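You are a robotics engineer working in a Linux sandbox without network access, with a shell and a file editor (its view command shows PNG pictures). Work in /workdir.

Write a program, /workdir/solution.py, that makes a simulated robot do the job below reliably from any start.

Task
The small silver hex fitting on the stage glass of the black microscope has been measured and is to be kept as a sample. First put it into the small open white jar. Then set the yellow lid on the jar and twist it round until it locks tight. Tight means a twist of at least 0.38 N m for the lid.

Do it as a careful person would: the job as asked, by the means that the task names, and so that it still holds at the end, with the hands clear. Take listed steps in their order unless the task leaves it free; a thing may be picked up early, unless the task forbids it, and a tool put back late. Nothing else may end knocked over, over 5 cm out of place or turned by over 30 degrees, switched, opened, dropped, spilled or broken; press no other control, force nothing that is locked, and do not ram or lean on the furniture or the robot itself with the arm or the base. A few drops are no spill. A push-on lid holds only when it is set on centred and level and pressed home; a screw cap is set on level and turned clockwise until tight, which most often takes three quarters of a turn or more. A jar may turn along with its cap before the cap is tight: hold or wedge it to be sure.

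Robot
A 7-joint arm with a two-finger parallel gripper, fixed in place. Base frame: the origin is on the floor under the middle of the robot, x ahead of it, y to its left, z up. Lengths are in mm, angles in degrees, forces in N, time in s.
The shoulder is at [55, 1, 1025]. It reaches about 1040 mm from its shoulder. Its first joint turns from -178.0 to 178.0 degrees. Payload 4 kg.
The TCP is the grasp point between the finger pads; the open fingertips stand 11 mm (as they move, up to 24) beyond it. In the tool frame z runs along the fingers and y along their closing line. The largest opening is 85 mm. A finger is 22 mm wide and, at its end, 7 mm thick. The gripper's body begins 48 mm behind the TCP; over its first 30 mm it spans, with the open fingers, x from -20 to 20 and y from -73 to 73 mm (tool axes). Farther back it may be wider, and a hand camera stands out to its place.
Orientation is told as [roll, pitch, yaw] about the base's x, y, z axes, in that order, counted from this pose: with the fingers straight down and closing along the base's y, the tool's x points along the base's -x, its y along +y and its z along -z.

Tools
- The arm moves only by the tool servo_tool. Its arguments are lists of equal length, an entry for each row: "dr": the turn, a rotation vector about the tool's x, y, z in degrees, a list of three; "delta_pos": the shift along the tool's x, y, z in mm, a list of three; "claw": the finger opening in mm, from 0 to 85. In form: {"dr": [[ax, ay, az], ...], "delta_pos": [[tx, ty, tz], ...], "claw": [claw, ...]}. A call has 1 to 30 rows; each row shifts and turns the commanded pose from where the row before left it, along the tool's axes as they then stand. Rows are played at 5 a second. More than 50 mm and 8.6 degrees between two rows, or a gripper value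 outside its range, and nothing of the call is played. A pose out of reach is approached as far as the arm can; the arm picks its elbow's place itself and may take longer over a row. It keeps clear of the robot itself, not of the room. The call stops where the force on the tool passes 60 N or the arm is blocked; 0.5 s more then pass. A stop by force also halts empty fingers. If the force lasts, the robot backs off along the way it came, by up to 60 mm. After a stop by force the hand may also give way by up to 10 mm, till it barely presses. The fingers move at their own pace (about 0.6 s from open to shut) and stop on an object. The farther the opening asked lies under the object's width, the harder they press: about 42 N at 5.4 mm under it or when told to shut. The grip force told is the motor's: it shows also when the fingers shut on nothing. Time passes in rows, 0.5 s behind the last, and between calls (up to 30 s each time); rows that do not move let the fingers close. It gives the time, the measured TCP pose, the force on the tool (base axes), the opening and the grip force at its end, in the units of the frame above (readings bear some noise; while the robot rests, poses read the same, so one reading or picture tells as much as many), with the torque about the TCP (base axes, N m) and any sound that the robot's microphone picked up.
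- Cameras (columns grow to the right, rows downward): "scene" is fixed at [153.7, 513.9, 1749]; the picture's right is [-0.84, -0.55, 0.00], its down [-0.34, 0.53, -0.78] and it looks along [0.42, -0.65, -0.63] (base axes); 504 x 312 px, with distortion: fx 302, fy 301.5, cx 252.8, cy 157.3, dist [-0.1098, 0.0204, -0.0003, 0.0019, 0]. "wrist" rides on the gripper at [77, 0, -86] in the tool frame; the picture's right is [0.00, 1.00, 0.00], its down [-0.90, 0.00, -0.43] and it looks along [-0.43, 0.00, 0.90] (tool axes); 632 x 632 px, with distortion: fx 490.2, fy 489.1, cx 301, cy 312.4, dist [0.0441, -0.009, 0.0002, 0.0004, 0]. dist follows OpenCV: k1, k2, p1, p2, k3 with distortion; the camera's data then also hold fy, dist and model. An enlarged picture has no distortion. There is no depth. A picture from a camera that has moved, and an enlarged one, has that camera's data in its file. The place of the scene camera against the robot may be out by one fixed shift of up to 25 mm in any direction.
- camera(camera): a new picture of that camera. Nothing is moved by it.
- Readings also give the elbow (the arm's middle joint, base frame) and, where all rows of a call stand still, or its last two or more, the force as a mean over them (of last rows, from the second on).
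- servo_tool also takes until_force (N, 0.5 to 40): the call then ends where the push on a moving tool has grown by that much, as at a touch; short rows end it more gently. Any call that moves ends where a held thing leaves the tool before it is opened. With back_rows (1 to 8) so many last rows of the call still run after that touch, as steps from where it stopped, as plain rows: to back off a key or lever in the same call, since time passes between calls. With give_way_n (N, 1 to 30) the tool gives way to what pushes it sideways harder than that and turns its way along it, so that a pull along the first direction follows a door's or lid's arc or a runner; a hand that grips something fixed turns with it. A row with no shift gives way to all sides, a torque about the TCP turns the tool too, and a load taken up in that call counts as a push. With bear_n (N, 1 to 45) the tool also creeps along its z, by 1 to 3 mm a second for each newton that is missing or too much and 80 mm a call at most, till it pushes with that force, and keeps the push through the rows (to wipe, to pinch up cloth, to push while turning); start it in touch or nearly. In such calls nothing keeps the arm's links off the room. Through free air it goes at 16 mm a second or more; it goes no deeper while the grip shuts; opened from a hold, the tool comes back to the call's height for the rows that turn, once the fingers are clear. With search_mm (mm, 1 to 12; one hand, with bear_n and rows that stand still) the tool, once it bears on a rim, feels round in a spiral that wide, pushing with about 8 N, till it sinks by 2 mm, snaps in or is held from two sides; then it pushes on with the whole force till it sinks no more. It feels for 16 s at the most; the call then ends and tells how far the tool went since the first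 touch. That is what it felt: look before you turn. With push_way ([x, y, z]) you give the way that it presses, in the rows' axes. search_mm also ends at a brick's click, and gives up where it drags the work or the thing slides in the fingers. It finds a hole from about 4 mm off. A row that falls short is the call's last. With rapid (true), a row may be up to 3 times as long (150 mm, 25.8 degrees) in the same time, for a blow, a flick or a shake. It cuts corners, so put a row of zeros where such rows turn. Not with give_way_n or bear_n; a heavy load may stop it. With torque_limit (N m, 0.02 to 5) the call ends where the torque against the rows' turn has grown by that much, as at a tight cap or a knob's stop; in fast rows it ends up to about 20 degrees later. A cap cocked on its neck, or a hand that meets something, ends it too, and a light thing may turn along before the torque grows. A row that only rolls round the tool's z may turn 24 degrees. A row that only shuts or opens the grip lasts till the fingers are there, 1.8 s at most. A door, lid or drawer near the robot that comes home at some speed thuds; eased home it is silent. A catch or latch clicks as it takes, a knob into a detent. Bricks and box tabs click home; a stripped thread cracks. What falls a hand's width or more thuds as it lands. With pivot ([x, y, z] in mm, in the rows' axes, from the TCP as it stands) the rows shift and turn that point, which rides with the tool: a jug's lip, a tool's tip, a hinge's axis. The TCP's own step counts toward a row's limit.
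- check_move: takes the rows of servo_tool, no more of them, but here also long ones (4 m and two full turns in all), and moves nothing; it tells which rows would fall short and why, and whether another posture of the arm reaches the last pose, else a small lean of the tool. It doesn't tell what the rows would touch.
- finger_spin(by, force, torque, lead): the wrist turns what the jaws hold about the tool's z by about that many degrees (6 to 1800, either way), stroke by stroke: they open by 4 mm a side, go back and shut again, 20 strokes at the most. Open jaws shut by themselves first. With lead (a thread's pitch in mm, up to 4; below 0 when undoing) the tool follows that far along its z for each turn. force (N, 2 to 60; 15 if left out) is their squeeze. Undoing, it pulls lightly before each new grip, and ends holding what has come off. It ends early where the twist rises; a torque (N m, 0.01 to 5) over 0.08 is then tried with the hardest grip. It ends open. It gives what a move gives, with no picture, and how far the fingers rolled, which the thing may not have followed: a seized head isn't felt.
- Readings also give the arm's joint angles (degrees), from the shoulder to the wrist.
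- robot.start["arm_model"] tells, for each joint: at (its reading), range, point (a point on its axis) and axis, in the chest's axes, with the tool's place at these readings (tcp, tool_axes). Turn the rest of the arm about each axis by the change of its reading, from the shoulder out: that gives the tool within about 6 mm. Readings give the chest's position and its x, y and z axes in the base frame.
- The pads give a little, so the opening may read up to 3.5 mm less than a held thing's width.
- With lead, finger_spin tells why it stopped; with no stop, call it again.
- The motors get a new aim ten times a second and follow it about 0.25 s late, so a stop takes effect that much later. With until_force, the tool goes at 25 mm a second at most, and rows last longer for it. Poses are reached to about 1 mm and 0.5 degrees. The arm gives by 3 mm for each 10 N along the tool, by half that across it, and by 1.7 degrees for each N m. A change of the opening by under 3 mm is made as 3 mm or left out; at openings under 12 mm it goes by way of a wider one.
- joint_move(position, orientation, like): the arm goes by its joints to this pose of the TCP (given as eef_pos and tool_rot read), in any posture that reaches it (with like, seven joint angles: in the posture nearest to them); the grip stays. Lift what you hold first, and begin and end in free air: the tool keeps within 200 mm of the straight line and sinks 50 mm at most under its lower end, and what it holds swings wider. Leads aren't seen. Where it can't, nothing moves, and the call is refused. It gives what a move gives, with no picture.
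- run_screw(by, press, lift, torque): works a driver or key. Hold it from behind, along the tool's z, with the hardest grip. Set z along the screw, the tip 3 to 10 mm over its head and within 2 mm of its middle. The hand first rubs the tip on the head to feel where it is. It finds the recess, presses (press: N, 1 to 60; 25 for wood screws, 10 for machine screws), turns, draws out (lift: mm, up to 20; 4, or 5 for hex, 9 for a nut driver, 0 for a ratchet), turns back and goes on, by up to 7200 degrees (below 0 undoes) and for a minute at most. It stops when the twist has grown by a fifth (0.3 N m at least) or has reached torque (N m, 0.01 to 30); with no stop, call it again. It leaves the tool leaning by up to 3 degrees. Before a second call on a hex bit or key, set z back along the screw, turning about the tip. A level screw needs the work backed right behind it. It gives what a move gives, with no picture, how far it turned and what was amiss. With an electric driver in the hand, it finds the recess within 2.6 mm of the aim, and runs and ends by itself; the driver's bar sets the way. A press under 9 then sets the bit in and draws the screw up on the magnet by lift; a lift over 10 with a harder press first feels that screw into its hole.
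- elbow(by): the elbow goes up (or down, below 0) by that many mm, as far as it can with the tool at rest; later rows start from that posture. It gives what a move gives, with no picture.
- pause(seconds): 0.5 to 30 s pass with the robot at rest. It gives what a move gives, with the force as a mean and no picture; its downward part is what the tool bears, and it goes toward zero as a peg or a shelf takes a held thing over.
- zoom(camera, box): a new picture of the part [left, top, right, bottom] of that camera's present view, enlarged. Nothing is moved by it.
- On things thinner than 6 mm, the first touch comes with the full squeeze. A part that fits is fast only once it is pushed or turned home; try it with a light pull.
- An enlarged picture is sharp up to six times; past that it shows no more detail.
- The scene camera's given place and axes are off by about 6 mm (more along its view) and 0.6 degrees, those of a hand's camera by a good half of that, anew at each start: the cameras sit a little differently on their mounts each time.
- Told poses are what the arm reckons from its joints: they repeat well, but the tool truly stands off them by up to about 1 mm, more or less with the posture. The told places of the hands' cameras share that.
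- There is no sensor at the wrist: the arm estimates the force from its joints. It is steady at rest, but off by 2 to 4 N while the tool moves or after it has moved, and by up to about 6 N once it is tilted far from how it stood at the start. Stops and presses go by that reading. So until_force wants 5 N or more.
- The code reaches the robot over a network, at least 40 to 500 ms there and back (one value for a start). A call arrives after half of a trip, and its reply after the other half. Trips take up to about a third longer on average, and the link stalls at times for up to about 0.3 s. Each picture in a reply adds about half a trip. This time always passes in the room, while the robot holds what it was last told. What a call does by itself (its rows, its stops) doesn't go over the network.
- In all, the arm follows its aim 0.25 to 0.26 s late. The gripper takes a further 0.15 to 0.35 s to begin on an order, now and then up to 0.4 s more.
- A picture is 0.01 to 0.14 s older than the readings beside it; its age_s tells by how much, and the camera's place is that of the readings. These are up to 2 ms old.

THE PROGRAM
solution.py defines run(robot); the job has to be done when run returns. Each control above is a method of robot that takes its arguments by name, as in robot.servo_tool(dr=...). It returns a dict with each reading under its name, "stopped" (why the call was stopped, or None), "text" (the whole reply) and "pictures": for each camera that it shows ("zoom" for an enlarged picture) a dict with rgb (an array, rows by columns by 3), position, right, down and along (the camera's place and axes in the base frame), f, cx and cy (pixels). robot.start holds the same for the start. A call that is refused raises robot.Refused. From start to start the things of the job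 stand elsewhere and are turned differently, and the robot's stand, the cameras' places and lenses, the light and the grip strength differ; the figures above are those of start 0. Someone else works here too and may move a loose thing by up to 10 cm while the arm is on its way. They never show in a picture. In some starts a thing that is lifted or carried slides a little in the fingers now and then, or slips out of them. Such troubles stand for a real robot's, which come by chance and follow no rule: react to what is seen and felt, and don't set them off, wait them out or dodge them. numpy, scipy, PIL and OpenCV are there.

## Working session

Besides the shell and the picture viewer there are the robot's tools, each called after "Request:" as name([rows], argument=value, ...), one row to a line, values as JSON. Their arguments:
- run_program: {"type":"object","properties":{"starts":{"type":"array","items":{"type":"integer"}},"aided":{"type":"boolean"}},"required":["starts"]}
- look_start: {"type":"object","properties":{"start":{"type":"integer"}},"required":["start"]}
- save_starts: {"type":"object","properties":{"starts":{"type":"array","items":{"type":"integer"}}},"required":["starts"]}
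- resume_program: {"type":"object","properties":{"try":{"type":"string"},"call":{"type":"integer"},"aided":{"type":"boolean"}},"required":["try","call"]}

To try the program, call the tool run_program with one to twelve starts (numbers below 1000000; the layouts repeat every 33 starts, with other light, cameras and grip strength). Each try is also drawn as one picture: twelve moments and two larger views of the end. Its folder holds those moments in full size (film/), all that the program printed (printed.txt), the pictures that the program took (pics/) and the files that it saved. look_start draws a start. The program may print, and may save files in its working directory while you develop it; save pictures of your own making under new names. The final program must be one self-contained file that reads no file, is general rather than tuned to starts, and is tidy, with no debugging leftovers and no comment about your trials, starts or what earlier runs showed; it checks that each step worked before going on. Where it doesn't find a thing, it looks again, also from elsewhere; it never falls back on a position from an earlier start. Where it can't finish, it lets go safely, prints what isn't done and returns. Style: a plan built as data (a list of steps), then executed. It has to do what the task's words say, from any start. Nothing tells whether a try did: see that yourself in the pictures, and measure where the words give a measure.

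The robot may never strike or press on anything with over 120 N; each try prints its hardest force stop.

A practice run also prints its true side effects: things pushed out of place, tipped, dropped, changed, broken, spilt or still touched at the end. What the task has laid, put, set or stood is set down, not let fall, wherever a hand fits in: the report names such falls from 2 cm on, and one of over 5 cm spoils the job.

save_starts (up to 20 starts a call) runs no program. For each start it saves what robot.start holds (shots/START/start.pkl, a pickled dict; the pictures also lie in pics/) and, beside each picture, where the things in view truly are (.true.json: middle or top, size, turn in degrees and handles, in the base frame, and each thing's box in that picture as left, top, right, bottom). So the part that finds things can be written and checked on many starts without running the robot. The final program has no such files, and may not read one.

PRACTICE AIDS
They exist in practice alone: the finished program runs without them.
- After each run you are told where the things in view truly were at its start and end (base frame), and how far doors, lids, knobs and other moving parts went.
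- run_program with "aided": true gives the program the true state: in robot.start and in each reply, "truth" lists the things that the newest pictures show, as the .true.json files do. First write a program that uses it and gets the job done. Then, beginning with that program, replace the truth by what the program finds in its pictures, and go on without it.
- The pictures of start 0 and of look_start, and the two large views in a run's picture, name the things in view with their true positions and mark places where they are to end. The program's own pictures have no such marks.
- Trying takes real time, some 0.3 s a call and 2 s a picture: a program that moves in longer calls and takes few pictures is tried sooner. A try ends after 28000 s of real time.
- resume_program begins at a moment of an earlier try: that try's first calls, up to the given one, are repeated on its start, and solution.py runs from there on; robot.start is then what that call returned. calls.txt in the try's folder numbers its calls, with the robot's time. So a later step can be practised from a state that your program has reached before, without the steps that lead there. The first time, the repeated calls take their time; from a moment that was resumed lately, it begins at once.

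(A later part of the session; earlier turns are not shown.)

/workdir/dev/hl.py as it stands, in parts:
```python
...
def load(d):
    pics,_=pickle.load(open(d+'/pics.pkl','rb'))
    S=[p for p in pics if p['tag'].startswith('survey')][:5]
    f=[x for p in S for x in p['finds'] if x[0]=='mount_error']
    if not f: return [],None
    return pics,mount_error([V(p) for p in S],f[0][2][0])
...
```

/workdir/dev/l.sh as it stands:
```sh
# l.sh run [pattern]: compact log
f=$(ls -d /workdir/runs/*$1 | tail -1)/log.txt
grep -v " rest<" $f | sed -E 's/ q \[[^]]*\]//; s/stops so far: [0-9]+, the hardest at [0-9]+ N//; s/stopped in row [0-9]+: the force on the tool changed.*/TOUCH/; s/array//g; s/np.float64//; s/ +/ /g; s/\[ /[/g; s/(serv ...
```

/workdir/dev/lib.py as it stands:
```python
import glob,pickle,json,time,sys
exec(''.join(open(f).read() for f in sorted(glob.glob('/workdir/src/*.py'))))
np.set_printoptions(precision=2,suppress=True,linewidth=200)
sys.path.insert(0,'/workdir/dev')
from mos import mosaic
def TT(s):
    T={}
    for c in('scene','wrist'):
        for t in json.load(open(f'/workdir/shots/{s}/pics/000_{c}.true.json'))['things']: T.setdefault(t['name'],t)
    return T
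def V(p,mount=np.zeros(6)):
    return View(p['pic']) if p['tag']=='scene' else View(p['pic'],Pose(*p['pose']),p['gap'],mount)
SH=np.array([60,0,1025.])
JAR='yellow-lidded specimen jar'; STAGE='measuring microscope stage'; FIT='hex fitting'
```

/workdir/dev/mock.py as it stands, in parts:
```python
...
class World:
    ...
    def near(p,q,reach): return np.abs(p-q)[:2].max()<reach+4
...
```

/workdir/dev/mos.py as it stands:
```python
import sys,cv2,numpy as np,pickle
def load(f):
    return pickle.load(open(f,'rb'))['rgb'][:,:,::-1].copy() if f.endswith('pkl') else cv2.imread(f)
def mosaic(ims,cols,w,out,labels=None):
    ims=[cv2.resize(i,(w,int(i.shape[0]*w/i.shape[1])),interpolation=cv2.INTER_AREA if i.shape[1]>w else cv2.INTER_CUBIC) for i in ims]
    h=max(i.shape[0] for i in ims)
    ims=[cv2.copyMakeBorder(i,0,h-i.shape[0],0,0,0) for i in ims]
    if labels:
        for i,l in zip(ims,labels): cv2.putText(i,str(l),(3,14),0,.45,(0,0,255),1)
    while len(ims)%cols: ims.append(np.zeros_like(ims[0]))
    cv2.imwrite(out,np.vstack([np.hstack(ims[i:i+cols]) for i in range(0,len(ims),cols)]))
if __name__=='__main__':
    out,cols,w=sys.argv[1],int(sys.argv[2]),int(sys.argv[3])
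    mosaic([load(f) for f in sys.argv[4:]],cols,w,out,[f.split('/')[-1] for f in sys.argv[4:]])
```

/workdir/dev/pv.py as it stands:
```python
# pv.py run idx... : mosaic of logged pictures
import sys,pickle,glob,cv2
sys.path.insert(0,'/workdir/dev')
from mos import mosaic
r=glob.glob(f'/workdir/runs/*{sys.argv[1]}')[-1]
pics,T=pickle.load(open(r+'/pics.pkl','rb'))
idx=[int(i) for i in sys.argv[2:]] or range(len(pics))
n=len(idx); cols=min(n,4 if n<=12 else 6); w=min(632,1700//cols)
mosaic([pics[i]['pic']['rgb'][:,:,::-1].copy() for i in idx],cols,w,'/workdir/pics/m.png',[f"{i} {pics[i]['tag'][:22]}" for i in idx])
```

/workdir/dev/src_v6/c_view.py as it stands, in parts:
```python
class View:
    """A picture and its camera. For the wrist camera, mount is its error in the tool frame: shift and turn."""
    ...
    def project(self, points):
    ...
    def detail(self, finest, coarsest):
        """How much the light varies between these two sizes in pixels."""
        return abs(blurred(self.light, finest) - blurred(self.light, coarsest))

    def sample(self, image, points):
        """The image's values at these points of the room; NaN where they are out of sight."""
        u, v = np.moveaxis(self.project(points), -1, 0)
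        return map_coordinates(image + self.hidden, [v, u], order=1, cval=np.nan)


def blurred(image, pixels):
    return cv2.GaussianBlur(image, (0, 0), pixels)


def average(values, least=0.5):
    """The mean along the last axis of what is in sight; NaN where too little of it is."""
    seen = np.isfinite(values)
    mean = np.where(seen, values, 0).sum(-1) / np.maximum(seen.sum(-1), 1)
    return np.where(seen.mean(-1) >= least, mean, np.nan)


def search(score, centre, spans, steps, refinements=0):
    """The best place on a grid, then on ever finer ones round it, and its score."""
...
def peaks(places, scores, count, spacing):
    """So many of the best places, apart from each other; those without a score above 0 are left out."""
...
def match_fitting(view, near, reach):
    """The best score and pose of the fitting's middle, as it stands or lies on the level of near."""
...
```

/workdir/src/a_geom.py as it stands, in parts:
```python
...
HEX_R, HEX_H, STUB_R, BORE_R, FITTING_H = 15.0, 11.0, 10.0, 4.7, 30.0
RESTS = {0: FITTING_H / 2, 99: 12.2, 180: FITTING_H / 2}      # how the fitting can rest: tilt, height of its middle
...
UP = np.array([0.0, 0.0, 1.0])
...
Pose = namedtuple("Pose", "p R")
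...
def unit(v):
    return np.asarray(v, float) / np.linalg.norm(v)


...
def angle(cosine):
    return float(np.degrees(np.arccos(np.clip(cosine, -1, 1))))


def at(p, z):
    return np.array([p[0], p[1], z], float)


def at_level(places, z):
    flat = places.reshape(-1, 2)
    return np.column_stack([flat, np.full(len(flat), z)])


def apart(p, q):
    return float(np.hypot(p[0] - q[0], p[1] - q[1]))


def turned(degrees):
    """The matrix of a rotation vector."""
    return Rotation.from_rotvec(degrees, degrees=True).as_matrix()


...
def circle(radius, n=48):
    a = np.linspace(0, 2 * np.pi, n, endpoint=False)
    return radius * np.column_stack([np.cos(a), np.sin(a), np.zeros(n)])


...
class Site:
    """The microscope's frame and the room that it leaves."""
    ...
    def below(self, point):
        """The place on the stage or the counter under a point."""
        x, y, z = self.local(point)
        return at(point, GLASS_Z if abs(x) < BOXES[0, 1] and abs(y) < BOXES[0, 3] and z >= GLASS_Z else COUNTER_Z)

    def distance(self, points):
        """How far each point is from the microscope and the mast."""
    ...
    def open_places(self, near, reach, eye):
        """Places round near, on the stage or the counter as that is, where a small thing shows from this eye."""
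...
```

```bash
cd /workdir && sh dev/l.sh 074_start14 "STEP|PIC|pick_out|find_fitting|: |take<|stopped|move<grasp" 200 | awk '/STEP make room/{p=1} p' | sed 's/ lid\[[^]]*\]y[-0-9]*t0//' | head -110;  python dev/tw.py 074
```

```text
STEP make room round the jar call 25
29 PIC 8 carry_jar<move_jar<make_room<action fit[589, -322, 1155]y87t0 jar[596, -83, 943]y110t0
32 PIC 9 carry_jar<move_jar<make_room<action fit[589, -322, 1155]y87t0 jar[596, -83, 943]y110t0
34 t87 grip<take<carry_jar [590.4 -78.2 982.7] h-35.8 t30.0 r0.3 F [0.8 1. 0.8] Tz 0.06 g 41.6 22.6 
36 t91 move<carry_jar<move_jar [520.7 -11. 997.7] h-35.7 t30.3 r-0.0 F [1.6 -0.5 -0.3] Tz 0.02 g 0.0 18.7 stopped in row 6: the held thing left the tool; the commanded pose is now the measured one
make room round the jar: the arm did not get there (stopped in row 6: the held thing left the tool; the commanded pose is now the measured one)
STEP find the jar call 37
41 PIC 10 seek<locate_jar<action fit[589, -322, 1155]y87t0 jar[535, -3, 943]y106t0
STEP find the fitting call 41
45 PIC 11 seek<locate_fitting<action fit[589, -322, 1155]y87t0 jar[535, -3, 943]y106t0
 pick_out_fitting (([590.4, -321.6, 1155. ]), 'axis', ([0., 0.])) [0.66] 0.7s
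STEP take the fitting call 45
49 PIC 12 grasp_fitting<take_fitting<action fit[589, -322, 1155]y87t0 jar[535, -3, 943]y106t0
 find_fitting (([589.4, -321.6, 1155. ]), 'axis', ([0., 0.])) [0.83, 0.0] 0.5s
50 t119 move<grasp_fitting<take_fitting [583.1 -282.8 1190.2] h-81.5 t59.9 r0.1 F [3.3 -1.8 -1. ] Tz -0.28 g 37.6 0.1 
52 t123 grip<take<grasp_fitting [588.4 -309.3 1175.8] h-81.4 t60.2 r-0.4 F [2.5 -1.3 -0.8] Tz -0.24 g 20.0 23.3 
53 t124 move<grasp_fitting<take_fitting [587.8 -309.1 1180.4] h-81.4 t60.0 r-0.4 F [2.1 -2.1 -2.4] Tz -0.32 g 20.0 23.2 
54 t125 move<grasp_fitting<take_fitting [581.3 -265.8 1205.6] h-81.4 t60.1 r-0.4 F [2.9 -1. -4. ] Tz -0.42 g 20.0 22.8 
STEP put the fitting into the jar call 54
55 t128 move<go<bottle_fitting [555.7 -33.7 1194.3] h-51.4 t60.5 r0.0 F [3.4 -1.5 -1.5] Tz -0.12 g 0.0 18.5 heard: thud stopped in row 10: the held thing left the tool; the commanded pose is now the m
put the fitting into the jar: the arm did not get there (stopped in row 10: the held thing left the tool; the commanded pose is now the measured one)
STEP find the jar call 56
60 PIC 13 seek<locate_jar<action fit[567, -49, 929]y111t0 jar[535, -3, 943]y106t0
STEP find the fitting call 60
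64 PIC 14 look_down_on_jar<locate_fitting<action fit[567, -49, 929]y111t0 jar[535, -3, 943]y106t0
68 PIC 15 seek<locate_fitting<action fit[567, -49, 929]y111t0 jar[535, -3, 943]y106t0
 pick_out_fitting (([566.7, -48.5, 929. ]), 'axis', ([0., 0.])) [0.72] 3.6s
STEP shift the fitting to where it can be taken call 68
73 PIC 16 grasp_fitting<shift_fitting<action fit[567, -49, 929]y111t0 jar[535, -3, 943]y106t0
 find_fitting (([567.2, -49. , 929. ]), 'axis', ([0., 0.])) [0.76, 0.0] 0.4s
74 t182 move<grasp_fitting<shift_fitting [566.8 -48.9 979.4] h125.5 t0.1 r0.0 F [2.2 -0.7 2.4] Tz 0.08 g 50.0 0.0 
76 t187 grip<take<grasp_fitting [567.4 -49.2 951. ] h125.0 t0.1 r0.1 F [1. 0.9 1.2] Tz 0.01 g 19.6 22.4 
77 t188 move<grasp_fitting<shift_fitting [567.7 -49.3 955.2] h125.0 t0.1 r0.1 F [-0.3 0.6 -0.7] Tz -0.05 g 19.6 23.0 
78 t190 move<grasp_fitting<shift_fitting [567.7 -49.2 1006.4] h125.0 t0.1 r0.1 F [0.6 -0.9 -0.2] Tz 0.01 g 0.0 18.1 stopped in row 3: the held thing left the tool; the commanded pose is now the measur
shift the fitting to where it can be taken: the arm did not get there (stopped in row 3: the held thing left the tool; the commanded pose is now the measured one)
STEP find the jar call 79
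83 PIC 17 seek<locate_jar<action fit[559, -69, 929]y110t0 jar[535, -3, 943]y106t0
STEP find the fitting call 83
87 PIC 18 look_down_on_jar<locate_fitting<action fit[559, -69, 929]y110t0 jar[535, -3, 943]y106t0
91 PIC 19 seek<locate_fitting<action fit[559, -69, 929]y110t0 jar[535, -3, 943]y106t0
 pick_out_fitting (([559.6, -68.3, 929. ]), 'axis', ([0., 0.])) [0.6] 7.8s
STEP shift the fitting to where it can be taken call 91
95 PIC 20 grasp_fitting<shift_fitting<action fit[559, -69, 929]y110t0 jar[535, -3, 943]y106t0
 find_fitting (([559. , -69.3, 929. ]), 'axis', ([0., 0.])) [0.68, 0.0] 0.6s
96 t237 move<grasp_fitting<shift_fitting [559.2 -69.4 972.9] h136.2 t0.4 r-0.4 F [1.1 -0.3 1.1] Tz -0.07 g 50.4 0.1 
98 t241 grip<take<grasp_fitting [559. -69.1 943. ] h136.2 t0.2 r0.2 F [0.8 0.8 1.4] Tz -0.02 g 30.0 22.6 
99 t242 move<grasp_fitting<shift_fitting [558.5 -69.2 948.2] h136.2 t0.2 r0.2 F [1.1 0.4 -2.1] Tz -0.06 g 30.0 22.4 
100 t244 move<grasp_fitting<shift_fitting [559.2 -69.1 998.3] h136.2 t0.2 r0.2 F [1.8 -1.1 1.6] Tz 0.0 g 0.0 15.6 stopped in row 3: the held thing left the tool; the commanded pose is now the measured
shift the fitting to where it can be taken: the arm did not get there (stopped in row 3: the held thing left the tool; the commanded pose is now the measured one)
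STEP find the jar call 101
105 PIC 21 seek<locate_jar<action fit[534, -102, 926]y106t99 jar[535, -3, 943]y106t0
STEP find the fitting call 105
109 PIC 22 look_down_on_jar<locate_fitting<action fit[534, -102, 926]y106t99 jar[535, -3, 943]y106t0
113 PIC 23 seek<locate_fitting<action fit[534, -102, 926]y106t99 jar[535, -3, 943]y106t0
 pick_out_fitting None [0.52] 9.4s
117 PIC 24 seek<locate_fitting<action fit[534, -102, 926]y106t99 jar[535, -3, 943]y106t0
 pick_out_fitting None [0.52] 9.9s
121 PIC 25 seek<locate_fitting<action fit[534, -102, 926]y106t99 jar[535, -3, 943]y106t0
 pick_out_fitting (([534. , -100.4, 926.2]), 'axis', ([-55.4, -11.8])) [0.53] 7.2s
STEP shift the fitting to where it can be taken call 121
126 PIC 26 grasp_fitting<shift_fitting<action fit[534, -102, 926]y106t99 jar[535, -3, 943]y106t0
 find_fitting None [0.45, 180.0] 0.7s
shift the fitting to where it can be taken: the fitting is not as it was
STEP find the fitting call 128
133 PIC 27 look_down_on_jar<locate_fitting<action fit[534, -102, 926]y106t99 jar[535, -3, 943]y106t0
138 PIC 28 seek<locate_fitting<action fit[534, -102, 926]y106t99 jar[535, -3, 943]y106t0
 pick_out_fitting None [0.52] 6.6s
142 PIC 29 seek<locate_fitting<action fit[534, -102, 926]y106t99 jar[535, -3, 943]y106t0
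 pick_out_fitting None [0.52] 8.3s
146 PIC 30 seek<locate_fitting<action fit[534, -102, 926]y106t99 jar[535, -3, 943]y106t0
 pick_out_fitting None [0.52] 9.7s
150 PIC 31 seek<locate_fitting<action fit[534, -102, 926]y106t99 jar[535, -3, 943]y106t0
 pick_out_fitting None [0.52] 11.7s
154 PIC 32 seek<locate_fitting<action fit[534, -102, 926]y106t99 jar[535, -3, 943]y106t0
 pick_out_fitting None [0.52] 11.8s
157 PIC 33 seek<locate_fitting<action fit[534, -102, 926]y106t99 jar[535, -3, 943]y106t0
 pick_out_fitting (([536.3, -101.1, 926.2]), 'axis', ([-54.4, -15.6])) [0.66] 4.2s
STEP shift the fitting to where it can be taken call 157
161 PIC 34 grasp_fitting<shift_fitting<action fit[534, -102, 926]y106t99 jar[535, -3, 943]y106t0
 find_fitting None [0.47, 99.0] 0.7s
shift the fitting to where it can be taken: the fitting is not as it was
STEP find the fitting call 163
168 PIC 35 look_down_on_jar<locate_fitting<action fit[534, -102, 926]y106t99 jar[535, -3, 943]y106t0
172 PIC 36 seek<locate_fitting<action fit[534, -102, 926]y106t99 jar[535, -3, 943]y106t0
 pick_out_fitting (([535. , -101.6, 926.2]), 'axis', ([-54.4, -15.6])) [0.63] 0.9s
STEP shift the fitting to where it can be taken call 172
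177 PIC 37 grasp_fitting<shift_fitting<action fit[534, -102, 926]y106t99 jar[535, -3, 943]y106t0
 find_fitting None [0.39, 180.0] 0.6s
shift the fitting to where it can be taken: the fitting is not as it was
STEP find the fitting call 179
184 PIC 38 look_down_on_jar<locate_fitting<action fit[534, -102, 926]y106t99 jar[535, -3, 943]y106t0
189 PIC 39 seek<locate_fitting<action fit[534, -102, 926]y106t99 jar[535, -3, 943]y106t0
 pick_out_fitting None [0.52] 6.8s
193 PIC 40 seek<locate_fitting<action fit[534, -102, 926]y106t99 jar[535, -3, 943]y106t0
 pick_out_fitting None [0.52] 8.4s
197 PIC 41 seek<locate_fitting<action fit[534, -102, 926]y106t99 jar[535, -3, 943]y106t0
 pick_out_fitting None [0.52] 6.5s
201 PIC 42 seek<locate_fitting<action fit[534, -102, 926]y106t99 jar[535, -3, 943]y106t0
 pick_out_fitting None [0.52] 6.8s
205 PIC 43 seek<locate_fitting<action fit[534, -102, 926]y106t99 jar[535, -3, 943]y106t0
 pick_out_fitting None [0.52] 5.8s
208 PIC 44 seek<locate_fitting<action fit[534, -102, 926]y106t99 jar[535, -3, 943]y106t0
 pick_out_fitting None [0.52] 5.7s
213 PIC 45 seek<locate_fitting<action fit[534, -102, 926]y106t99 jar[535, -3, 943]y106t0
 pick_out_fitting None [0.52] 5.6s
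218 PIC 46 seek<locate_fitting<action fit[534, -102, 926]y106t99 jar[535, -3, 943]y106t0
 pick_out_fitting (([535.3, -101.6, 926.2]), 'axis', ([-54.4, -15.6])) [0.64] 0.5s
STEP shift the fitting to where it can be taken call 218
223 PIC 47 grasp_fitting<shift_fitting<action fit[534, -102, 926]y106t99 jar[535, -3, 943]y106t0
 find_fitting None [0.38, 99.0] 0.5s
```

```bash
cd /workdir && cat > dev/holds.py <<'E'
import sys,glob,re
for d in sorted(glob.glob('/workdir/runs/0[4-9]*_start*')):
    try: L=open(d+'/log.txt').read().split('\n')
    except: continue
    out=[]; cur=None
    for l in L:
        m=re.match(r'\d+ t(\d+) \w+ (\S+) \[([^]]*)\].* g ([\d.]+) ([\d.]+)',l)
        if not m: continue
        t,who,g,f=int(m[1]),m[2],float(m[4]),float(m[5])
        if cur is None and g>15 and f>10:
            cur=(t,'J' if 'jar' in who else 'F' if 'fit' in who else 'L' if 'take_lid' in who else 'r',f)
        elif cur and (f<5 or g<10):
            if cur[1]!='r': out.append(f"{cur[1]}{t-cur[0]}"+('!' if g<10 else ''))
            grip=cur[2]; cur=None
    if len(out)>1: print(d.split('/')[-1],f'{grip:.0f}N',' '.join(out))
E
python dev/holds.py | tail -90
```

```text
045_start4 21N J6 F25 L38 J9
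065_start0 42N F20 L17 J12
065_start4 21N J3 F30
065_start5 22N J7 J7 F58!
066_start1 42N J10 J9 F20 L20 J12 J10 J5 J6 J6 J6
066_start12 34N J6 F6!
066_start2 41N J8 F3! F64
066_start7 25N L30 J13 J11
067_start4 21N J4 F11 F6! F8 F8 F17
067_start7 24N F10 F17 F7 F18
068_start0 42N F18 L23 J10 J8
068_start1 42N J6 F20 L27 J12 J9
068_start2 40N J6 F19 L172 J4! J1 J8 J6 J2 J15
068_start3 39N F22 L31 J12 J12
068_start4 21N J7 F36 L24 J13 J18
068_start5 23N J3! F17 L21 J13 J11
071_start10 39N F15 L37 J15 J10
071_start11 41N F21 L25 J19 J15
071_start2 41N J7 F18 J7 L30 J14 J9
071_start6 26N J6 F15 L21 J15 J13
071_start7 24N F16 L22 J15 J10
071_start8 24N J7 F7! F5! F6! F1
071_start9 42N F18 L25 J15 J13 J10
074_start12 34N J6 F1! F18 L14 J13 J8
074_start13 24N J7 F16 J6 L21 J13 J11
074_start14 23N J4! F5! F3! F3!
074_start15 41N J8 F19 L27 J16 J1 J3
074_start2 41N J7 F18 L41 J14 J11
074_start8 24N J8 F18 L28 J17 J12
```

```bash
cd /workdir && python dev/pv.py 074_start14 23 25 26 33 34 37
```

```text
(no output)
```

View /workdir/pics/m.png

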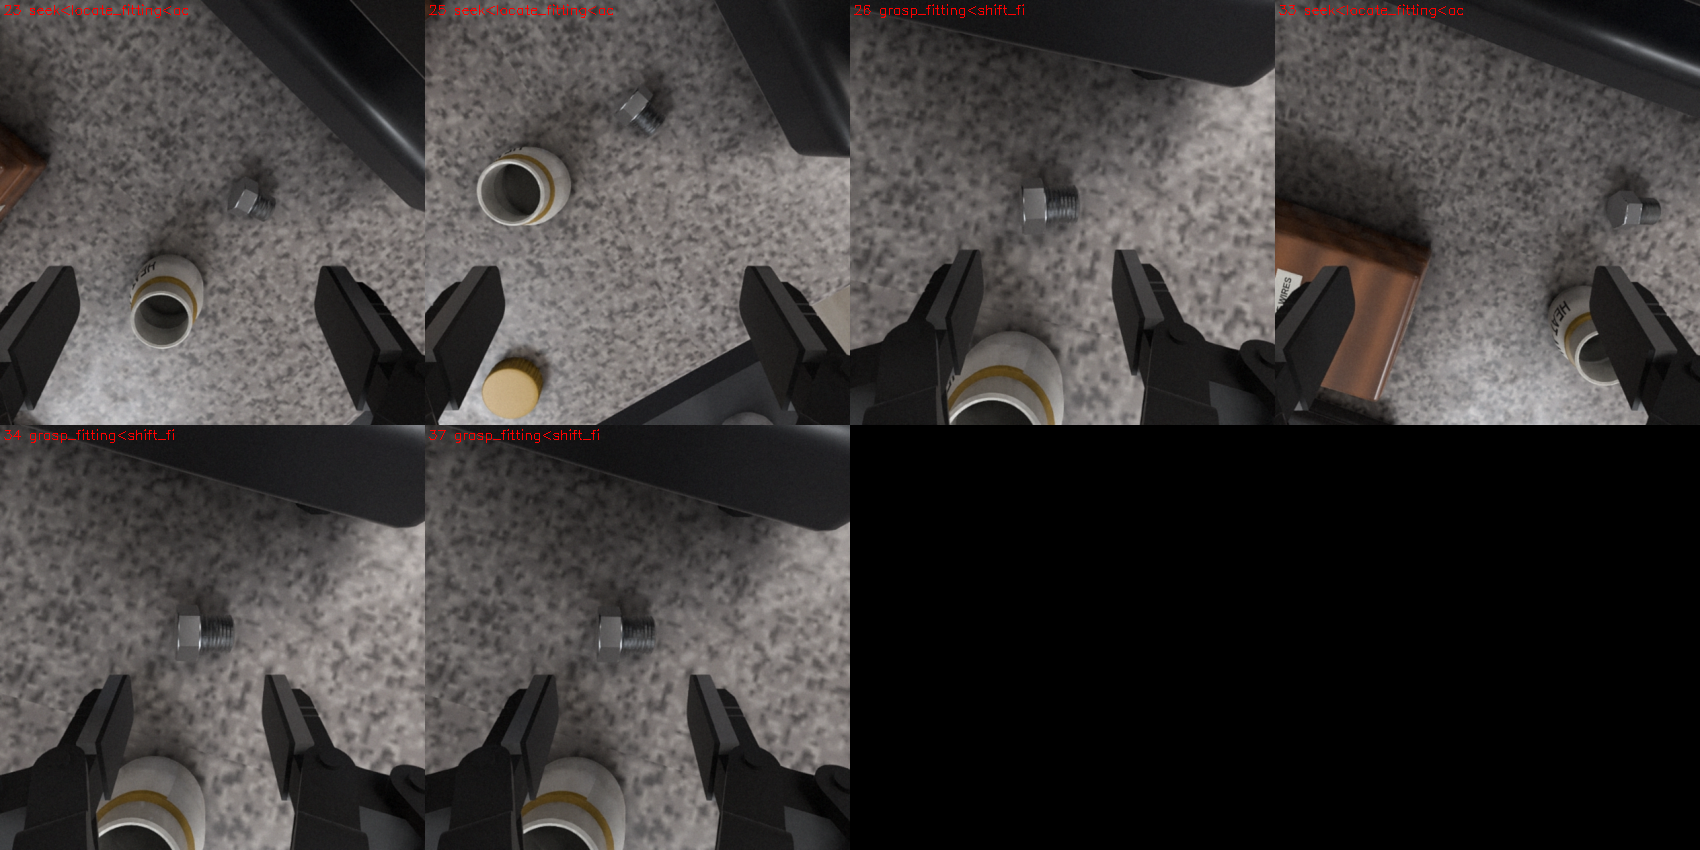

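```bash
cd /workdir && cat > dev/fset.py <<'E'
exec(open('/workdir/dev/lib.py').read())
S=[]
for d in sorted(glob.glob('/workdir/runs/0[3-9]*_start*')):
    try: pics,T=pickle.load(open(d+'/pics.pkl','rb'))
    except Exception as e: continue
    for k,p in enumerate(pics):
        if not p.get('truth') or p['tag']=='scene' or 'pose' not in p or p.get('site') is None or p.get('mount') is None: continue
        t={x['name']:x for x in p['truth']}
        if FIT not in t: continue
        c=np.array(t[FIT]['centre'])+0.5*np.sign(t[FIT]['centre'])
        on_counter=c[2]<931.5 and not(JAR in t and apart(c,t[JAR]['centre'])<25)
        on_stage=1150<c[2]<1157
        if not(on_counter or on_stage): continue
        if not np.any(p['mount']): continue
        v=View(p['pic'],Pose(*p['pose']),p['gap'],p['mount'])
        dist=np.linalg.norm(c-v.position); site=Site(*p['site'])
        if dist>420 or not np.isfinite(v.sample(v.light,c+circle(16,8))).all(): continue
        if site.distance(np.linspace(c+UP*8,v.position,40)).min()<=0: continue
        S.append(dict(name=d.split('/')[-1],k=k,p={a:p[a] for a in('pic','pose','gap','mount','site','tag')},c=c,tilt=t[FIT].get('tilt'),yaw=t[FIT]['yaw'],dist=dist,stage=on_stage,others=[np.array(t[n]['centre']) for n in (JAR,'lid') if n in t]))
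pickle.dump(S,open('/workdir/dev/fset.pkl','wb'))
print(len(S),Counter((s['stage'],int(round(s['tilt']/10)*10),s['dist']<190) for s in S))
print(Counter((s['name'],tuple(s['c'].round()),s['tilt']) for s in S if not s['stage']).__len__())
E
python dev/fset.py; nproc; cat dev/drop.py | head -40
```

```text
130 Counter({(np.False_, 100, np.False_): 33, (np.True_, 0, np.False_): 29, (np.True_, 0, np.True_): 25, (np.False_, 0, np.False_): 22, (np.False_, 0, np.True_): 12, (np.False_, 100, np.True_): 9})
15
2

ATTEMPTS = 30
DROPS = 4
_look = Rover.look
def look(self):
    self.arm.rest(); r = self.robot.camera(camera="wrist")
    v = View(r["pictures"]["wrist"], self.arm.pose, self.arm.gap, self.mount); v.truth = r.get('truth'); return v
Rover.look = look
if 'REAL' not in globals():
  def pick_out_fitting(view, near, reach, site, things):
    for t in view.truth or []:
        if t['name'] == 'hex fitting' and abs(t['centre'][2] - near[2] - 14) < 6 and apart(t['centre'], near) < 250:
            c = np.array(t['centre'], float)
            if np.isfinite(view.sample(view.light, c + circle(20, 8))).all() and site.distance(np.linspace(c + UP * 6, view.position, 60)).min() > 0:
                return find_fitting(view, at(c, near[2]), 4)
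def drop(j):
    if not hasattr(j, 'n'): j.n = 0
    rng = np.random.default_rng(int(j.site.origin[0] * 100) % 100000 + j.n)
    j.n += 1
    if j.n > DROPS: return Job.bottle_fitting(j)
    for _ in range(50):
        p = j.site.point(rng.uniform(-140, 0), rng.uniform(235, 400), rng.uniform(990, 1190)) if j.n != 2 else j.site.point(rng.uniform(-80, 0), rng.uniform(100, 170), rng.uniform(1190, 1220))
        if min(apart(p, o) for o in j.others('fitting')) < 70: continue
        try: pose = j.best([(0.002 * abs(t), [spun(standing(j.arm.pose, j.thing, p), p, t)]) for t in range(-180, 180, 20)], 38, CLUTTER_Z); break
        except Setback: pass
    pose = pose[0]; pose = Pose(pose.p, pose.R @ turned((0, rng.uniform(-6, 6), 0)))
    j.go(pose); j.check_hold()
    j.lose('fitting', j.thing.p); j.held = None; j.arm.claw = 40
    j.arm.play(between(j.arm.pose, shifted(j.arm.pose, toward(j.site.yaw + 90) * rng.uniform(1, 90)), 30, 7)); j.arm.play([j.arm.pose] * 5)
    print('DROP', j.site.local(p))
    j.arm.grip(85)
    for aside in (35, -80):
        with contextlib.suppress(Setback):
            t = j.last_seen['fitting']; j.go(j.vantage(t, 270, aside, 65 if t[2] > 1000 else 15)); j.look()
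k = [s.name for s in PLAN].index('put the fitting into the jar')
PLAN[k:] = [PLAN[k]._replace(action=drop)]
```

```bash
cd /workdir && cat > dev/fshow.py <<'E'
exec(open('/workdir/dev/lib.py').read())
S=[s for s in pickle.load(open('/workdir/dev/fset.pkl','rb')) if not s['stage']]
S=S[eval(sys.argv[1])] if len(sys.argv)>1 else S
tiles=[]
for s in S:
    p=s['p']; v=View(p['pic'],Pose(*p['pose']),p['gap'],p['mount']); u=v.project(s['c']); r=490*32/s['dist']
    M=np.array([[2*r/150,0,u[0]-r],[0,2*r/150,u[1]-r]])
    t=cv2.warpAffine(p['pic']['rgb'],M,(150,150),flags=cv2.INTER_CUBIC|cv2.WARP_INVERSE_MAP)
    t=np.clip(t*(120/np.median(t)),0,255).astype(np.uint8)
    cv2.putText(t,f"{s['name'][:3]}/{s['name'][9:]} {s['k']} {s['dist']:.0f}",(2,11),0,.38,(255,255,0),1); tiles.append(t)
while len(tiles)%11: tiles.append(np.zeros_like(tiles[0]))
cv2.imwrite('/workdir/pics/m.png',np.vstack([np.hstack(tiles[i:i+11]) for i in range(0,len(tiles),11)])[...,::-1])
E
python dev/fshow.py
```

```text
(no output)
```

View /workdir/pics/m.png

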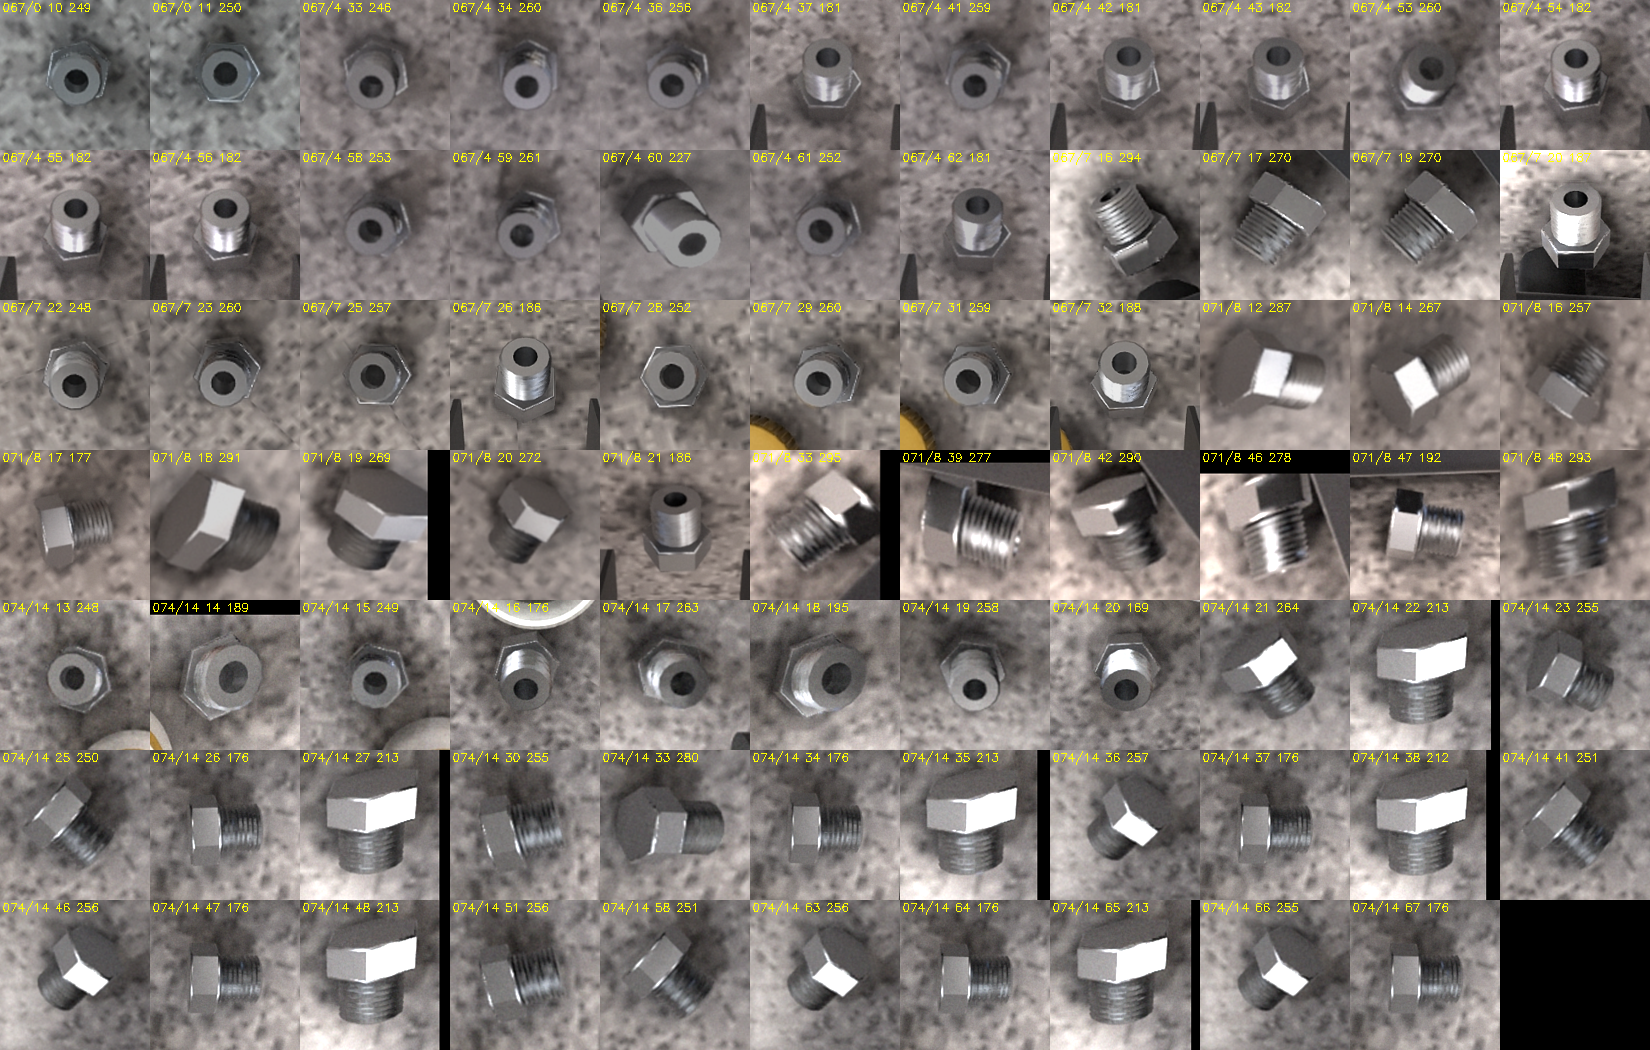

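```bash
cd /workdir && cat > dev/fit2.py <<'E'
PAR=dict(s1=0.7,s2=1.0,c=0.03,face=0.6,hexr=15.0,hexh=11.0,stub=10.0,off=0.0)
def edge_maps(view):
    if getattr(view,'_par',None)!=PAR:
        light=blurred(view.light,PAR['s1']); gy,gx=np.gradient(light)
        z=(gx+1j*gy)**2
        power=blurred(abs(z).astype(np.float32),PAR['s2'])
        c=PAR['c']**2
        view._m=[blurred(z.real.astype(np.float32),PAR['s2'])/(power+c),blurred(z.imag.astype(np.float32),PAR['s2'])/(power+c),power/(power+c)]
        view._m=[m+view.hidden for m in view._m]; view._par=dict(PAR)
    return view._m
def fitting_shape(axes,sight):
    HEX_R,HEX_H,STUB_R=PAR['hexr'],PAR['hexh'],PAR['stub']
    sight = axes.T @ unit(sight)
    corners, side = circle(HEX_R, 6), unit(np.cross(UP, sight) + 1e-6) * STUB_R
    lines = [(corners[k - 1] + z * UP, corners[k] + z * UP) for k in range(6) for z in (0, HEX_H)]
    lines += [(corner, corner + HEX_H * UP) for corner in corners]
    lines += [(s * side + z * UP, s * side + (z + 9) * UP) for s in (-1, 1) for z in (HEX_H, HEX_H + 9)]
    points = [a + (b - a) * t for a, b in lines for t in (0.2, 0.4, 0.6, 0.8)]
    along = [b - a for a, b in lines for _ in range(4)]
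    for radius, z, count in ((STUB_R - 0.3, FITTING_H, 24), (BORE_R, FITTING_H, 12), (STUB_R, HEX_H, 20)):
        points += list(circle(radius, count) + z * UP)
        along += list(np.cross(UP, circle(1, count)))
    faces=[corners[k-1]*t+corners[k]*(1-t)+z*UP for k in range(6) for t in (.3,.5,.7) for z in (4,7)]
    faces=np.vstack([faces,circle(7.3,12)+FITTING_H*UP,circle(9,12),circle(4,6)])
    def seen(points):
        ray = points[:, None] + np.arange(1, 36)[:, None] * sight
        flats = (ray @ (circle(1, 12)[1::2]).T).max(-1)
        radius, z = np.hypot(ray[..., 0], ray[..., 1]), ray[..., 2]
        solid = (z > 0.2) & ((flats < HEX_R*.866-.3) & (z < HEX_H - 0.2) | (radius < STUB_R - 0.5) & (z < FITTING_H - 0.2))
        return ~solid.any(1)
    normals=np.vstack([np.repeat([unit(corners[k-1]+corners[k]) for k in range(6)],6,0),[UP]*12,[-UP]*18])
    points,along=np.array(points),np.array(along); s=seen(points)
    return (points[s]-UP*FITTING_H/2)@axes.T,along[s]@axes.T,(faces[normals@sight>0.35]-UP*FITTING_H/2)@axes.T
def fit_fitting(view, tilt, heading, near, reach, step, width, refinements=0):
    axes, z = turned(UP * heading) @ turned((0, tilt, 0)) @ turned(UP * 30), near[2] + RESTS[tilt]
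    mid=at(near,z)
    points, along, faces = fitting_shape(axes, view.position - mid)
    d=view.project(mid+points+0.1*along)-view.project(mid+points); way=-(d[:,0]+1j*d[:,1])**2; way/=abs(way)+1e-9
    a,b,busy=edge_maps(view)
    def outline(places):
        P=at_level(places,z)[:,None]
        u,v=np.moveaxis(view.project(P+points),-1,0)
        e=map_coordinates(a,[v,u],order=1,cval=np.nan)*way.real+map_coordinates(b,[v,u],order=1,cval=np.nan)*way.imag
        u,v=np.moveaxis(view.project(P+faces),-1,0)
        return np.nan_to_num(e).mean(1)-PAR['face']*np.nan_to_num(map_coordinates(busy,[v,u],order=1,cval=np.nan),nan=.5).mean(1)
    place, score = search(outline, near[:2], (reach, reach), (step, step), refinements)
    return score, Pose(at(place, z), axes)
E
cat > dev/fev.py <<'E'
exec(open('/workdir/dev/lib.py').read())
from multiprocessing import Pool
if sys.argv[1]!='old': exec(open('/workdir/dev/fit2.py').read())
S=pickle.load(open('/workdir/dev/fset.pkl','rb'))
def one(a):
    s,par=a
    if par: PAR.update(par)
    p=s['p']; v=View(p['pic'],Pose(*p['pose']),p['gap'],p['mount']); site=Site(*p['site']); base=site.below(s['c'])
    sc,pose=match_fitting(v,base,8)
    ok=abs(angle(pose.R[2,2])-s['tilt'])<20 and apart(pose.p,s['c'])<5
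    P=site.open_places(base,200,v.position)
    for o in s['others']: P=P[np.linalg.norm(P[:,:2]-o[:2],axis=1)>45]
    promise = v.sample(blurred(v.detail(0.8, 1.6), 6), P + UP * FITTING_H / 2)
    pk=list(peaks(P,promise,40,16)); rank=next((i for i,q in enumerate(pk) if apart(q,base)<16),99)
    colour=np.ptp(np.log(v.picture["rgb"] + 10.0), axis=2)
    F=[match_fitting(v,q,14) for q in [q for q in pk if apart(q,base)>45][:NF]]
    F=[f for f,po in F if average(v.sample(colour, po.p + circle(8) @ v.axes.T)) < 0.28]
    return sc,ok,rank,max(F,default=0),*(pose.p-s['c'])[:2]
NF=int(sys.argv[3]) if len(sys.argv)>3 else 3
if __name__=='__main__':
  for par in (eval(sys.argv[2]) if len(sys.argv)>2 else [None]):
    t=time.time()
    with Pool() as pool: R=np.array(pool.map(one,[(s,par) for s in S],4),float)
    print(par,f'{time.time()-t:.0f}s')
    for name,m in (('stage',lambda s:s['stage']),('stand',lambda s:not s['stage'] and s['tilt']<20),('lie',lambda s:not s['stage'] and s['tilt']>20)):
        r=R[[m(s) for s in S]]
        print('  ',name,len(r),'bad',int((1-r[:,1]).sum()),'true',np.percentile(r[:,0],[0,10,25,50]),'false',np.percentile(r[:,3],[50,90,100]),'rank',np.percentile(r[:,2],[50,75,90,100]).round(),'err',np.median(abs(r[:,4:]),0))
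    pickle.dump(R,open('/tmp/fev.pkl','wb'))
E
python dev/fev.py old; python dev/fev.py new "[{}]"
```

```text
None 206s
   stage 54 bad 2 true [0.43 0.59 0.63 0.69] false [0.36 0.43 0.5 ] rank [ 0.  2.  3. 21.] err [0.53 0.67]
   stand 34 bad 4 true [0.43 0.52 0.57 0.63] false [0.31 0.36 0.44] rank [1. 2. 4. 6.] err [0.8  0.67]
   lie 42 bad 7 true [0.36 0.42 0.49 0.62] false [0.32 0.41 0.46] rank [0. 1. 3. 7.] err [0.53 1.2 ]
{} 97s
   stage 54 bad 1 true [0.23 0.28 0.34 0.45] false [0.19 0.3  0.33] rank [ 0.  2.  3. 21.] err [0.53 0.53]
   stand 34 bad 0 true [0.29 0.41 0.45 0.47] false [-0.    0.09  0.13] rank [1. 2. 4. 6.] err [0.53 0.53]
   lie 42 bad 0 true [0.26 0.29 0.34 0.44] false [0.04 0.13 0.19] rank [0. 1. 3. 7.] err [0.27 1.2 ]
```

```bash
cd /workdir && python dev/fev.py new "[dict(hexr=r,hexh=h,stub=s) for r,h,s in ((15,11,10),(14.4,11,10),(15,12,10),(15,10.2,10),(15,11,9.4),(15,11,10.5),(15.5,11,10))]" 0 | sed 's/false.*rank[^]]*]//'
```

```text
{'hexr': 15, 'hexh': 11, 'stub': 10} 31s
   stage 54 bad 1 true [0.23 0.28 0.34 0.45]  err [0.53 0.53]
   stand 34 bad 0 true [0.29 0.41 0.45 0.47]  err [0.53 0.53]
   lie 42 bad 0 true [0.26 0.29 0.34 0.44]  err [0.27 1.2 ]
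{'hexr': 14.4, 'hexh': 11, 'stub': 10} 32s
   stage 54 bad 0 true [0.23 0.29 0.33 0.47]  err [0.53 0.53]
   stand 34 bad 0 true [0.29 0.41 0.43 0.47]  err [0.53 0.53]
   lie 42 bad 0 true [0.26 0.28 0.31 0.42]  err [0.27 1.2 ]
{'hexr': 15, 'hexh': 12, 'stub': 10} 31s
   stage 54 bad 0 true [0.23 0.28 0.33 0.45]  err [0.53 0.53]
   stand 34 bad 0 true [0.3  0.41 0.44 0.46]  err [0.53 0.53]
   lie 42 bad 0 true [0.27 0.32 0.35 0.47]  err [0.53 1.27]
{'hexr': 15, 'hexh': 10.2, 'stub': 10} 31s
   stage 54 bad 0 true [0.21 0.28 0.33 0.44]  err [0.53 0.53]
   stand 34 bad 0 true [0.28 0.41 0.45 0.47]  err [0.53 0.53]
   lie 42 bad 0 true [0.24 0.26 0.3  0.39]  err [0.53 1.13]
{'hexr': 15, 'hexh': 11, 'stub': 9.4} 32s
   stage 54 bad 0 true [0.22 0.3  0.33 0.44]  err [0.53 0.53]
   stand 34 bad 0 true [0.29 0.4  0.44 0.46]  err [0.53 0.53]
   lie 42 bad 0 true [0.25 0.32 0.34 0.44]  err [0.27 1.33]
{'hexr': 15, 'hexh': 11, 'stub': 10.5} 32s
   stage 54 bad 0 true [0.23 0.28 0.32 0.43]  err [0.53 0.53]
   stand 34 bad 0 true [0.28 0.39 0.41 0.44]  err [0.53 0.53]
   lie 42 bad 0 true [0.26 0.28 0.31 0.44]  err [0.33 1.33]
{'hexr': 15.5, 'hexh': 11, 'stub': 10} 33s
   stage 54 bad 1 true [0.21 0.27 0.31 0.41]  err [0.53 0.53]
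   stand 34 bad 0 true [0.28 0.4  0.42 0.46]  err [0.53 0.4 ]
   lie 42 bad 0 true [0.25 0.27 0.31 0.42]  err [0.27 1.33]
```

```bash
cd /workdir && cat > dev/fov.py <<'E'
exec(open('/workdir/dev/lib.py').read()); exec(open('/workdir/dev/fit2.py').read())
PAR.update(eval(sys.argv[2]))
S=pickle.load(open('/workdir/dev/fset.pkl','rb'))
tiles=[]
for s in [s for s in S if eval(sys.argv[1])][:10]:
    p=s['p']; v=View(p['pic'],Pose(*p['pose']),p['gap'],p['mount']); site=Site(*p['site'])
    sc,pose=match_fitting(v,site.below(s['c']),8)
    u=v.project(s['c']); r=490*26/((s['c']-v.position)@v.axes[:,2]); N=330
    M=np.array([[2*r/N,0,u[0]-r],[0,2*r/N,u[1]-r]])
    t=cv2.warpAffine(p['pic']['rgb'],M,(N,N),flags=cv2.INTER_CUBIC|cv2.WARP_INVERSE_MAP)
    t=np.clip(t*(120/np.median(t)),0,255).astype(np.uint8)
    P,_,F=fitting_shape(pose.R,v.position-pose.p)
    for Q,c in ((P,(255,0,0)),(F,(0,200,255))):
        for q in (v.project(pose.p+Q)-u+r)*N/2/r: cv2.circle(t,tuple(int(round(x)) for x in q),1,c,-1)
    cv2.putText(t,f"{s['name']} {s['k']} {s['dist']:.0f} {sc:.2f} {(pose.p-s['c']).round(1)}",(2,11),0,.38,(255,255,0),1); tiles.append(t)
while len(tiles)%5: tiles.append(np.zeros_like(tiles[0]))
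cv2.imwrite('/workdir/pics/m.png',np.vstack([np.hstack(tiles[i:i+5]) for i in range(0,len(tiles),5)])[...,::-1])
E
python dev/fov.py "(s['name'][:3],s['k']) in [('071',17),('071',21),('071',47),('067',20),('074',26),('074',27),('074',16),('067',26),('074',33)] and not s['stage'] or s['stage'] and s['dist']<190 and s['name'] in('074_start14','074_start15')" "dict(hexh=11.7,stub=9.7)"
```

```text
(no output)
```

View /workdir/pics/m.png

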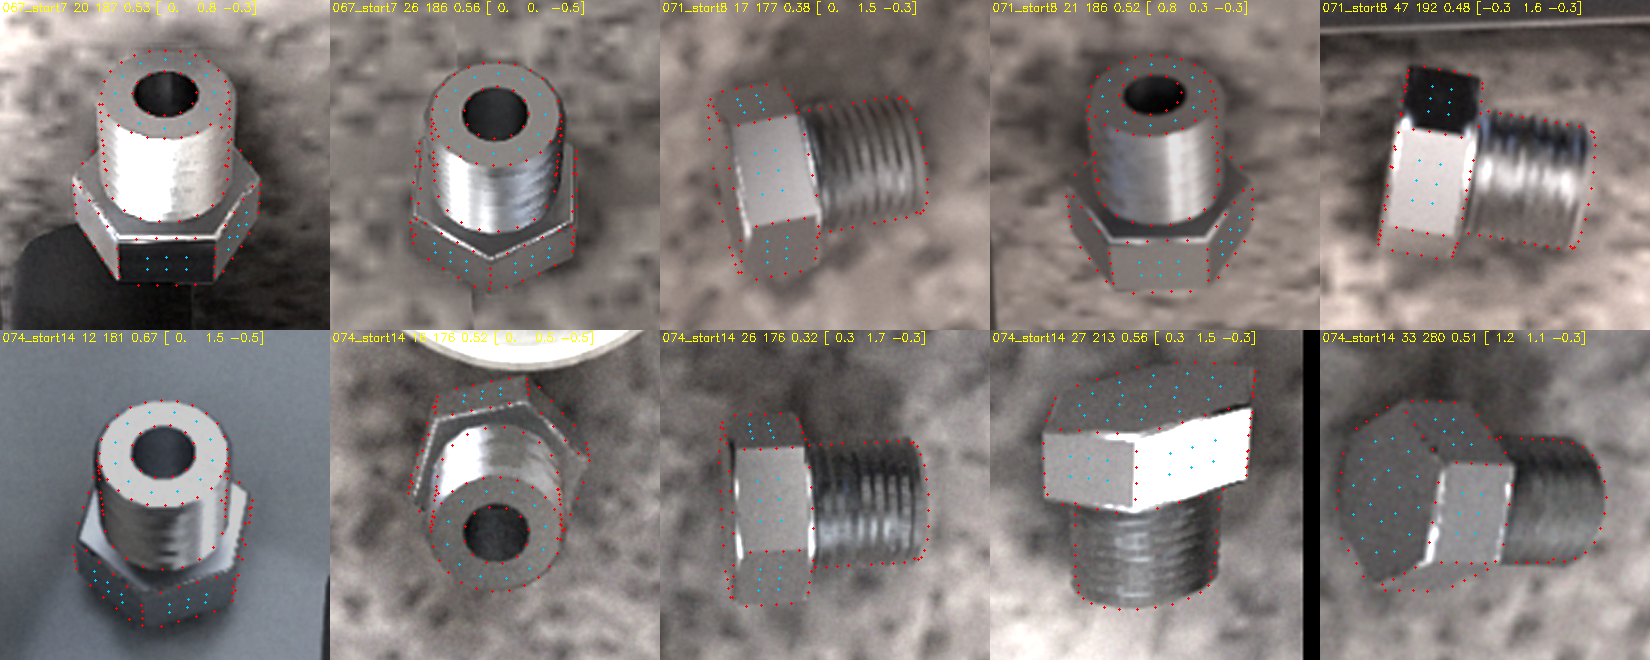

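```bash
cd /workdir && sed -i 's/hexh=11.0,stub=10.0/hexh=11.7,stub=9.8/' dev/fit2.py && sed -i "s/+0.5\*np.sign(t\[FIT\]\['centre'\])//" dev/fset.py && python dev/fset.py && python dev/fev.py new "[dict(c=c,face=f,s1=s1,s2=s2) for c,f,s1,s2 in ((.02,.5,.7,1),(.012,.4,.7,1),(.02,.3,.7,1),(.02,.4,.5,1),(.02,.4,.7,.6),(.012,.4,1,.8))]" 2 | sed 's/rank[^]]*]//'
```

```text
131 Counter({(np.False_, 100, np.False_): 34, (np.True_, 0, np.False_): 29, (np.True_, 0, np.True_): 25, (np.False_, 0, np.False_): 22, (np.False_, 0, np.True_): 12, (np.False_, 100, np.True_): 9})
15
{'c': 0.02, 'face': 0.5, 's1': 0.7, 's2': 1} 63s
   stage 54 bad 0 true [0.23 0.29 0.33 0.44] false [0.16 0.27 0.31]  err [0.53 0.4 ]
   stand 34 bad 0 true [0.3  0.41 0.44 0.47] false [-0.    0.04  0.2 ]  err [0.27 0.27]
   lie 43 bad 1 true [-0.13  0.31  0.34  0.47] false [0.   0.07 0.18]  err [0.93 0.8 ]
{'c': 0.012, 'face': 0.4, 's1': 0.7, 's2': 1} 69s
   stage 54 bad 0 true [0.26 0.31 0.35 0.43] false [0.14 0.26 0.28]  err [0.53 0.53]
   stand 34 bad 0 true [0.31 0.39 0.41 0.45] false [0.   0.04 0.19]  err [0.27 0.27]
   lie 43 bad 1 true [-0.09  0.29  0.33  0.46] false [0.   0.06 0.19]  err [0.8 0.8]
{'c': 0.02, 'face': 0.3, 's1': 0.7, 's2': 1} 60s
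   stage 54 bad 0 true [0.36 0.42 0.46 0.53] false [0.2  0.29 0.32]  err [0.53 0.53]
   stand 34 bad 0 true [0.42 0.47 0.5  0.52] false [0.04 0.08 0.28]  err [0.27 0.27]
   lie 43 bad 1 true [0.03 0.38 0.41 0.51] false [0.07 0.17 0.25]  err [0.8 0.8]
{'c': 0.02, 'face': 0.4, 's1': 0.5, 's2': 1} 64s
   stage 54 bad 0 true [0.29 0.36 0.39 0.46] false [0.16 0.26 0.3 ]  err [0.53 0.53]
   stand 34 bad 0 true [0.36 0.4  0.46 0.49] false [0.   0.03 0.23]  err [0.27 0.27]
   lie 43 bad 1 true [-0.05  0.3   0.33  0.45] false [0.   0.12 0.18]  err [0.93 0.8 ]
{'c': 0.02, 'face': 0.4, 's1': 0.7, 's2': 0.6} 64s
   stage 54 bad 0 true [0.38 0.42 0.45 0.51] false [0.18 0.27 0.33]  err [0.53 0.4 ]
   stand 34 bad 0 true [0.4  0.45 0.5  0.54] false [0.02 0.07 0.24]  err [0.27 0.27]
   lie 43 bad 1 true [-0.05  0.36  0.4   0.51] false [0.04 0.13 0.18]  err [0.93 0.8 ]
{'c': 0.012, 'face': 0.4, 's1': 1, 's2': 0.8} 55s
   stage 54 bad 0 true [0.26 0.33 0.36 0.45] false [0.18 0.27 0.32]  err [0.53 0.53]
   stand 34 bad 0 true [0.32 0.43 0.45 0.49] false [0.   0.06 0.21]  err [0.27 0.27]
   lie 43 bad 1 true [-0.07  0.36  0.38  0.51] false [0.01 0.09 0.21]  err [0.8 0.8]
```

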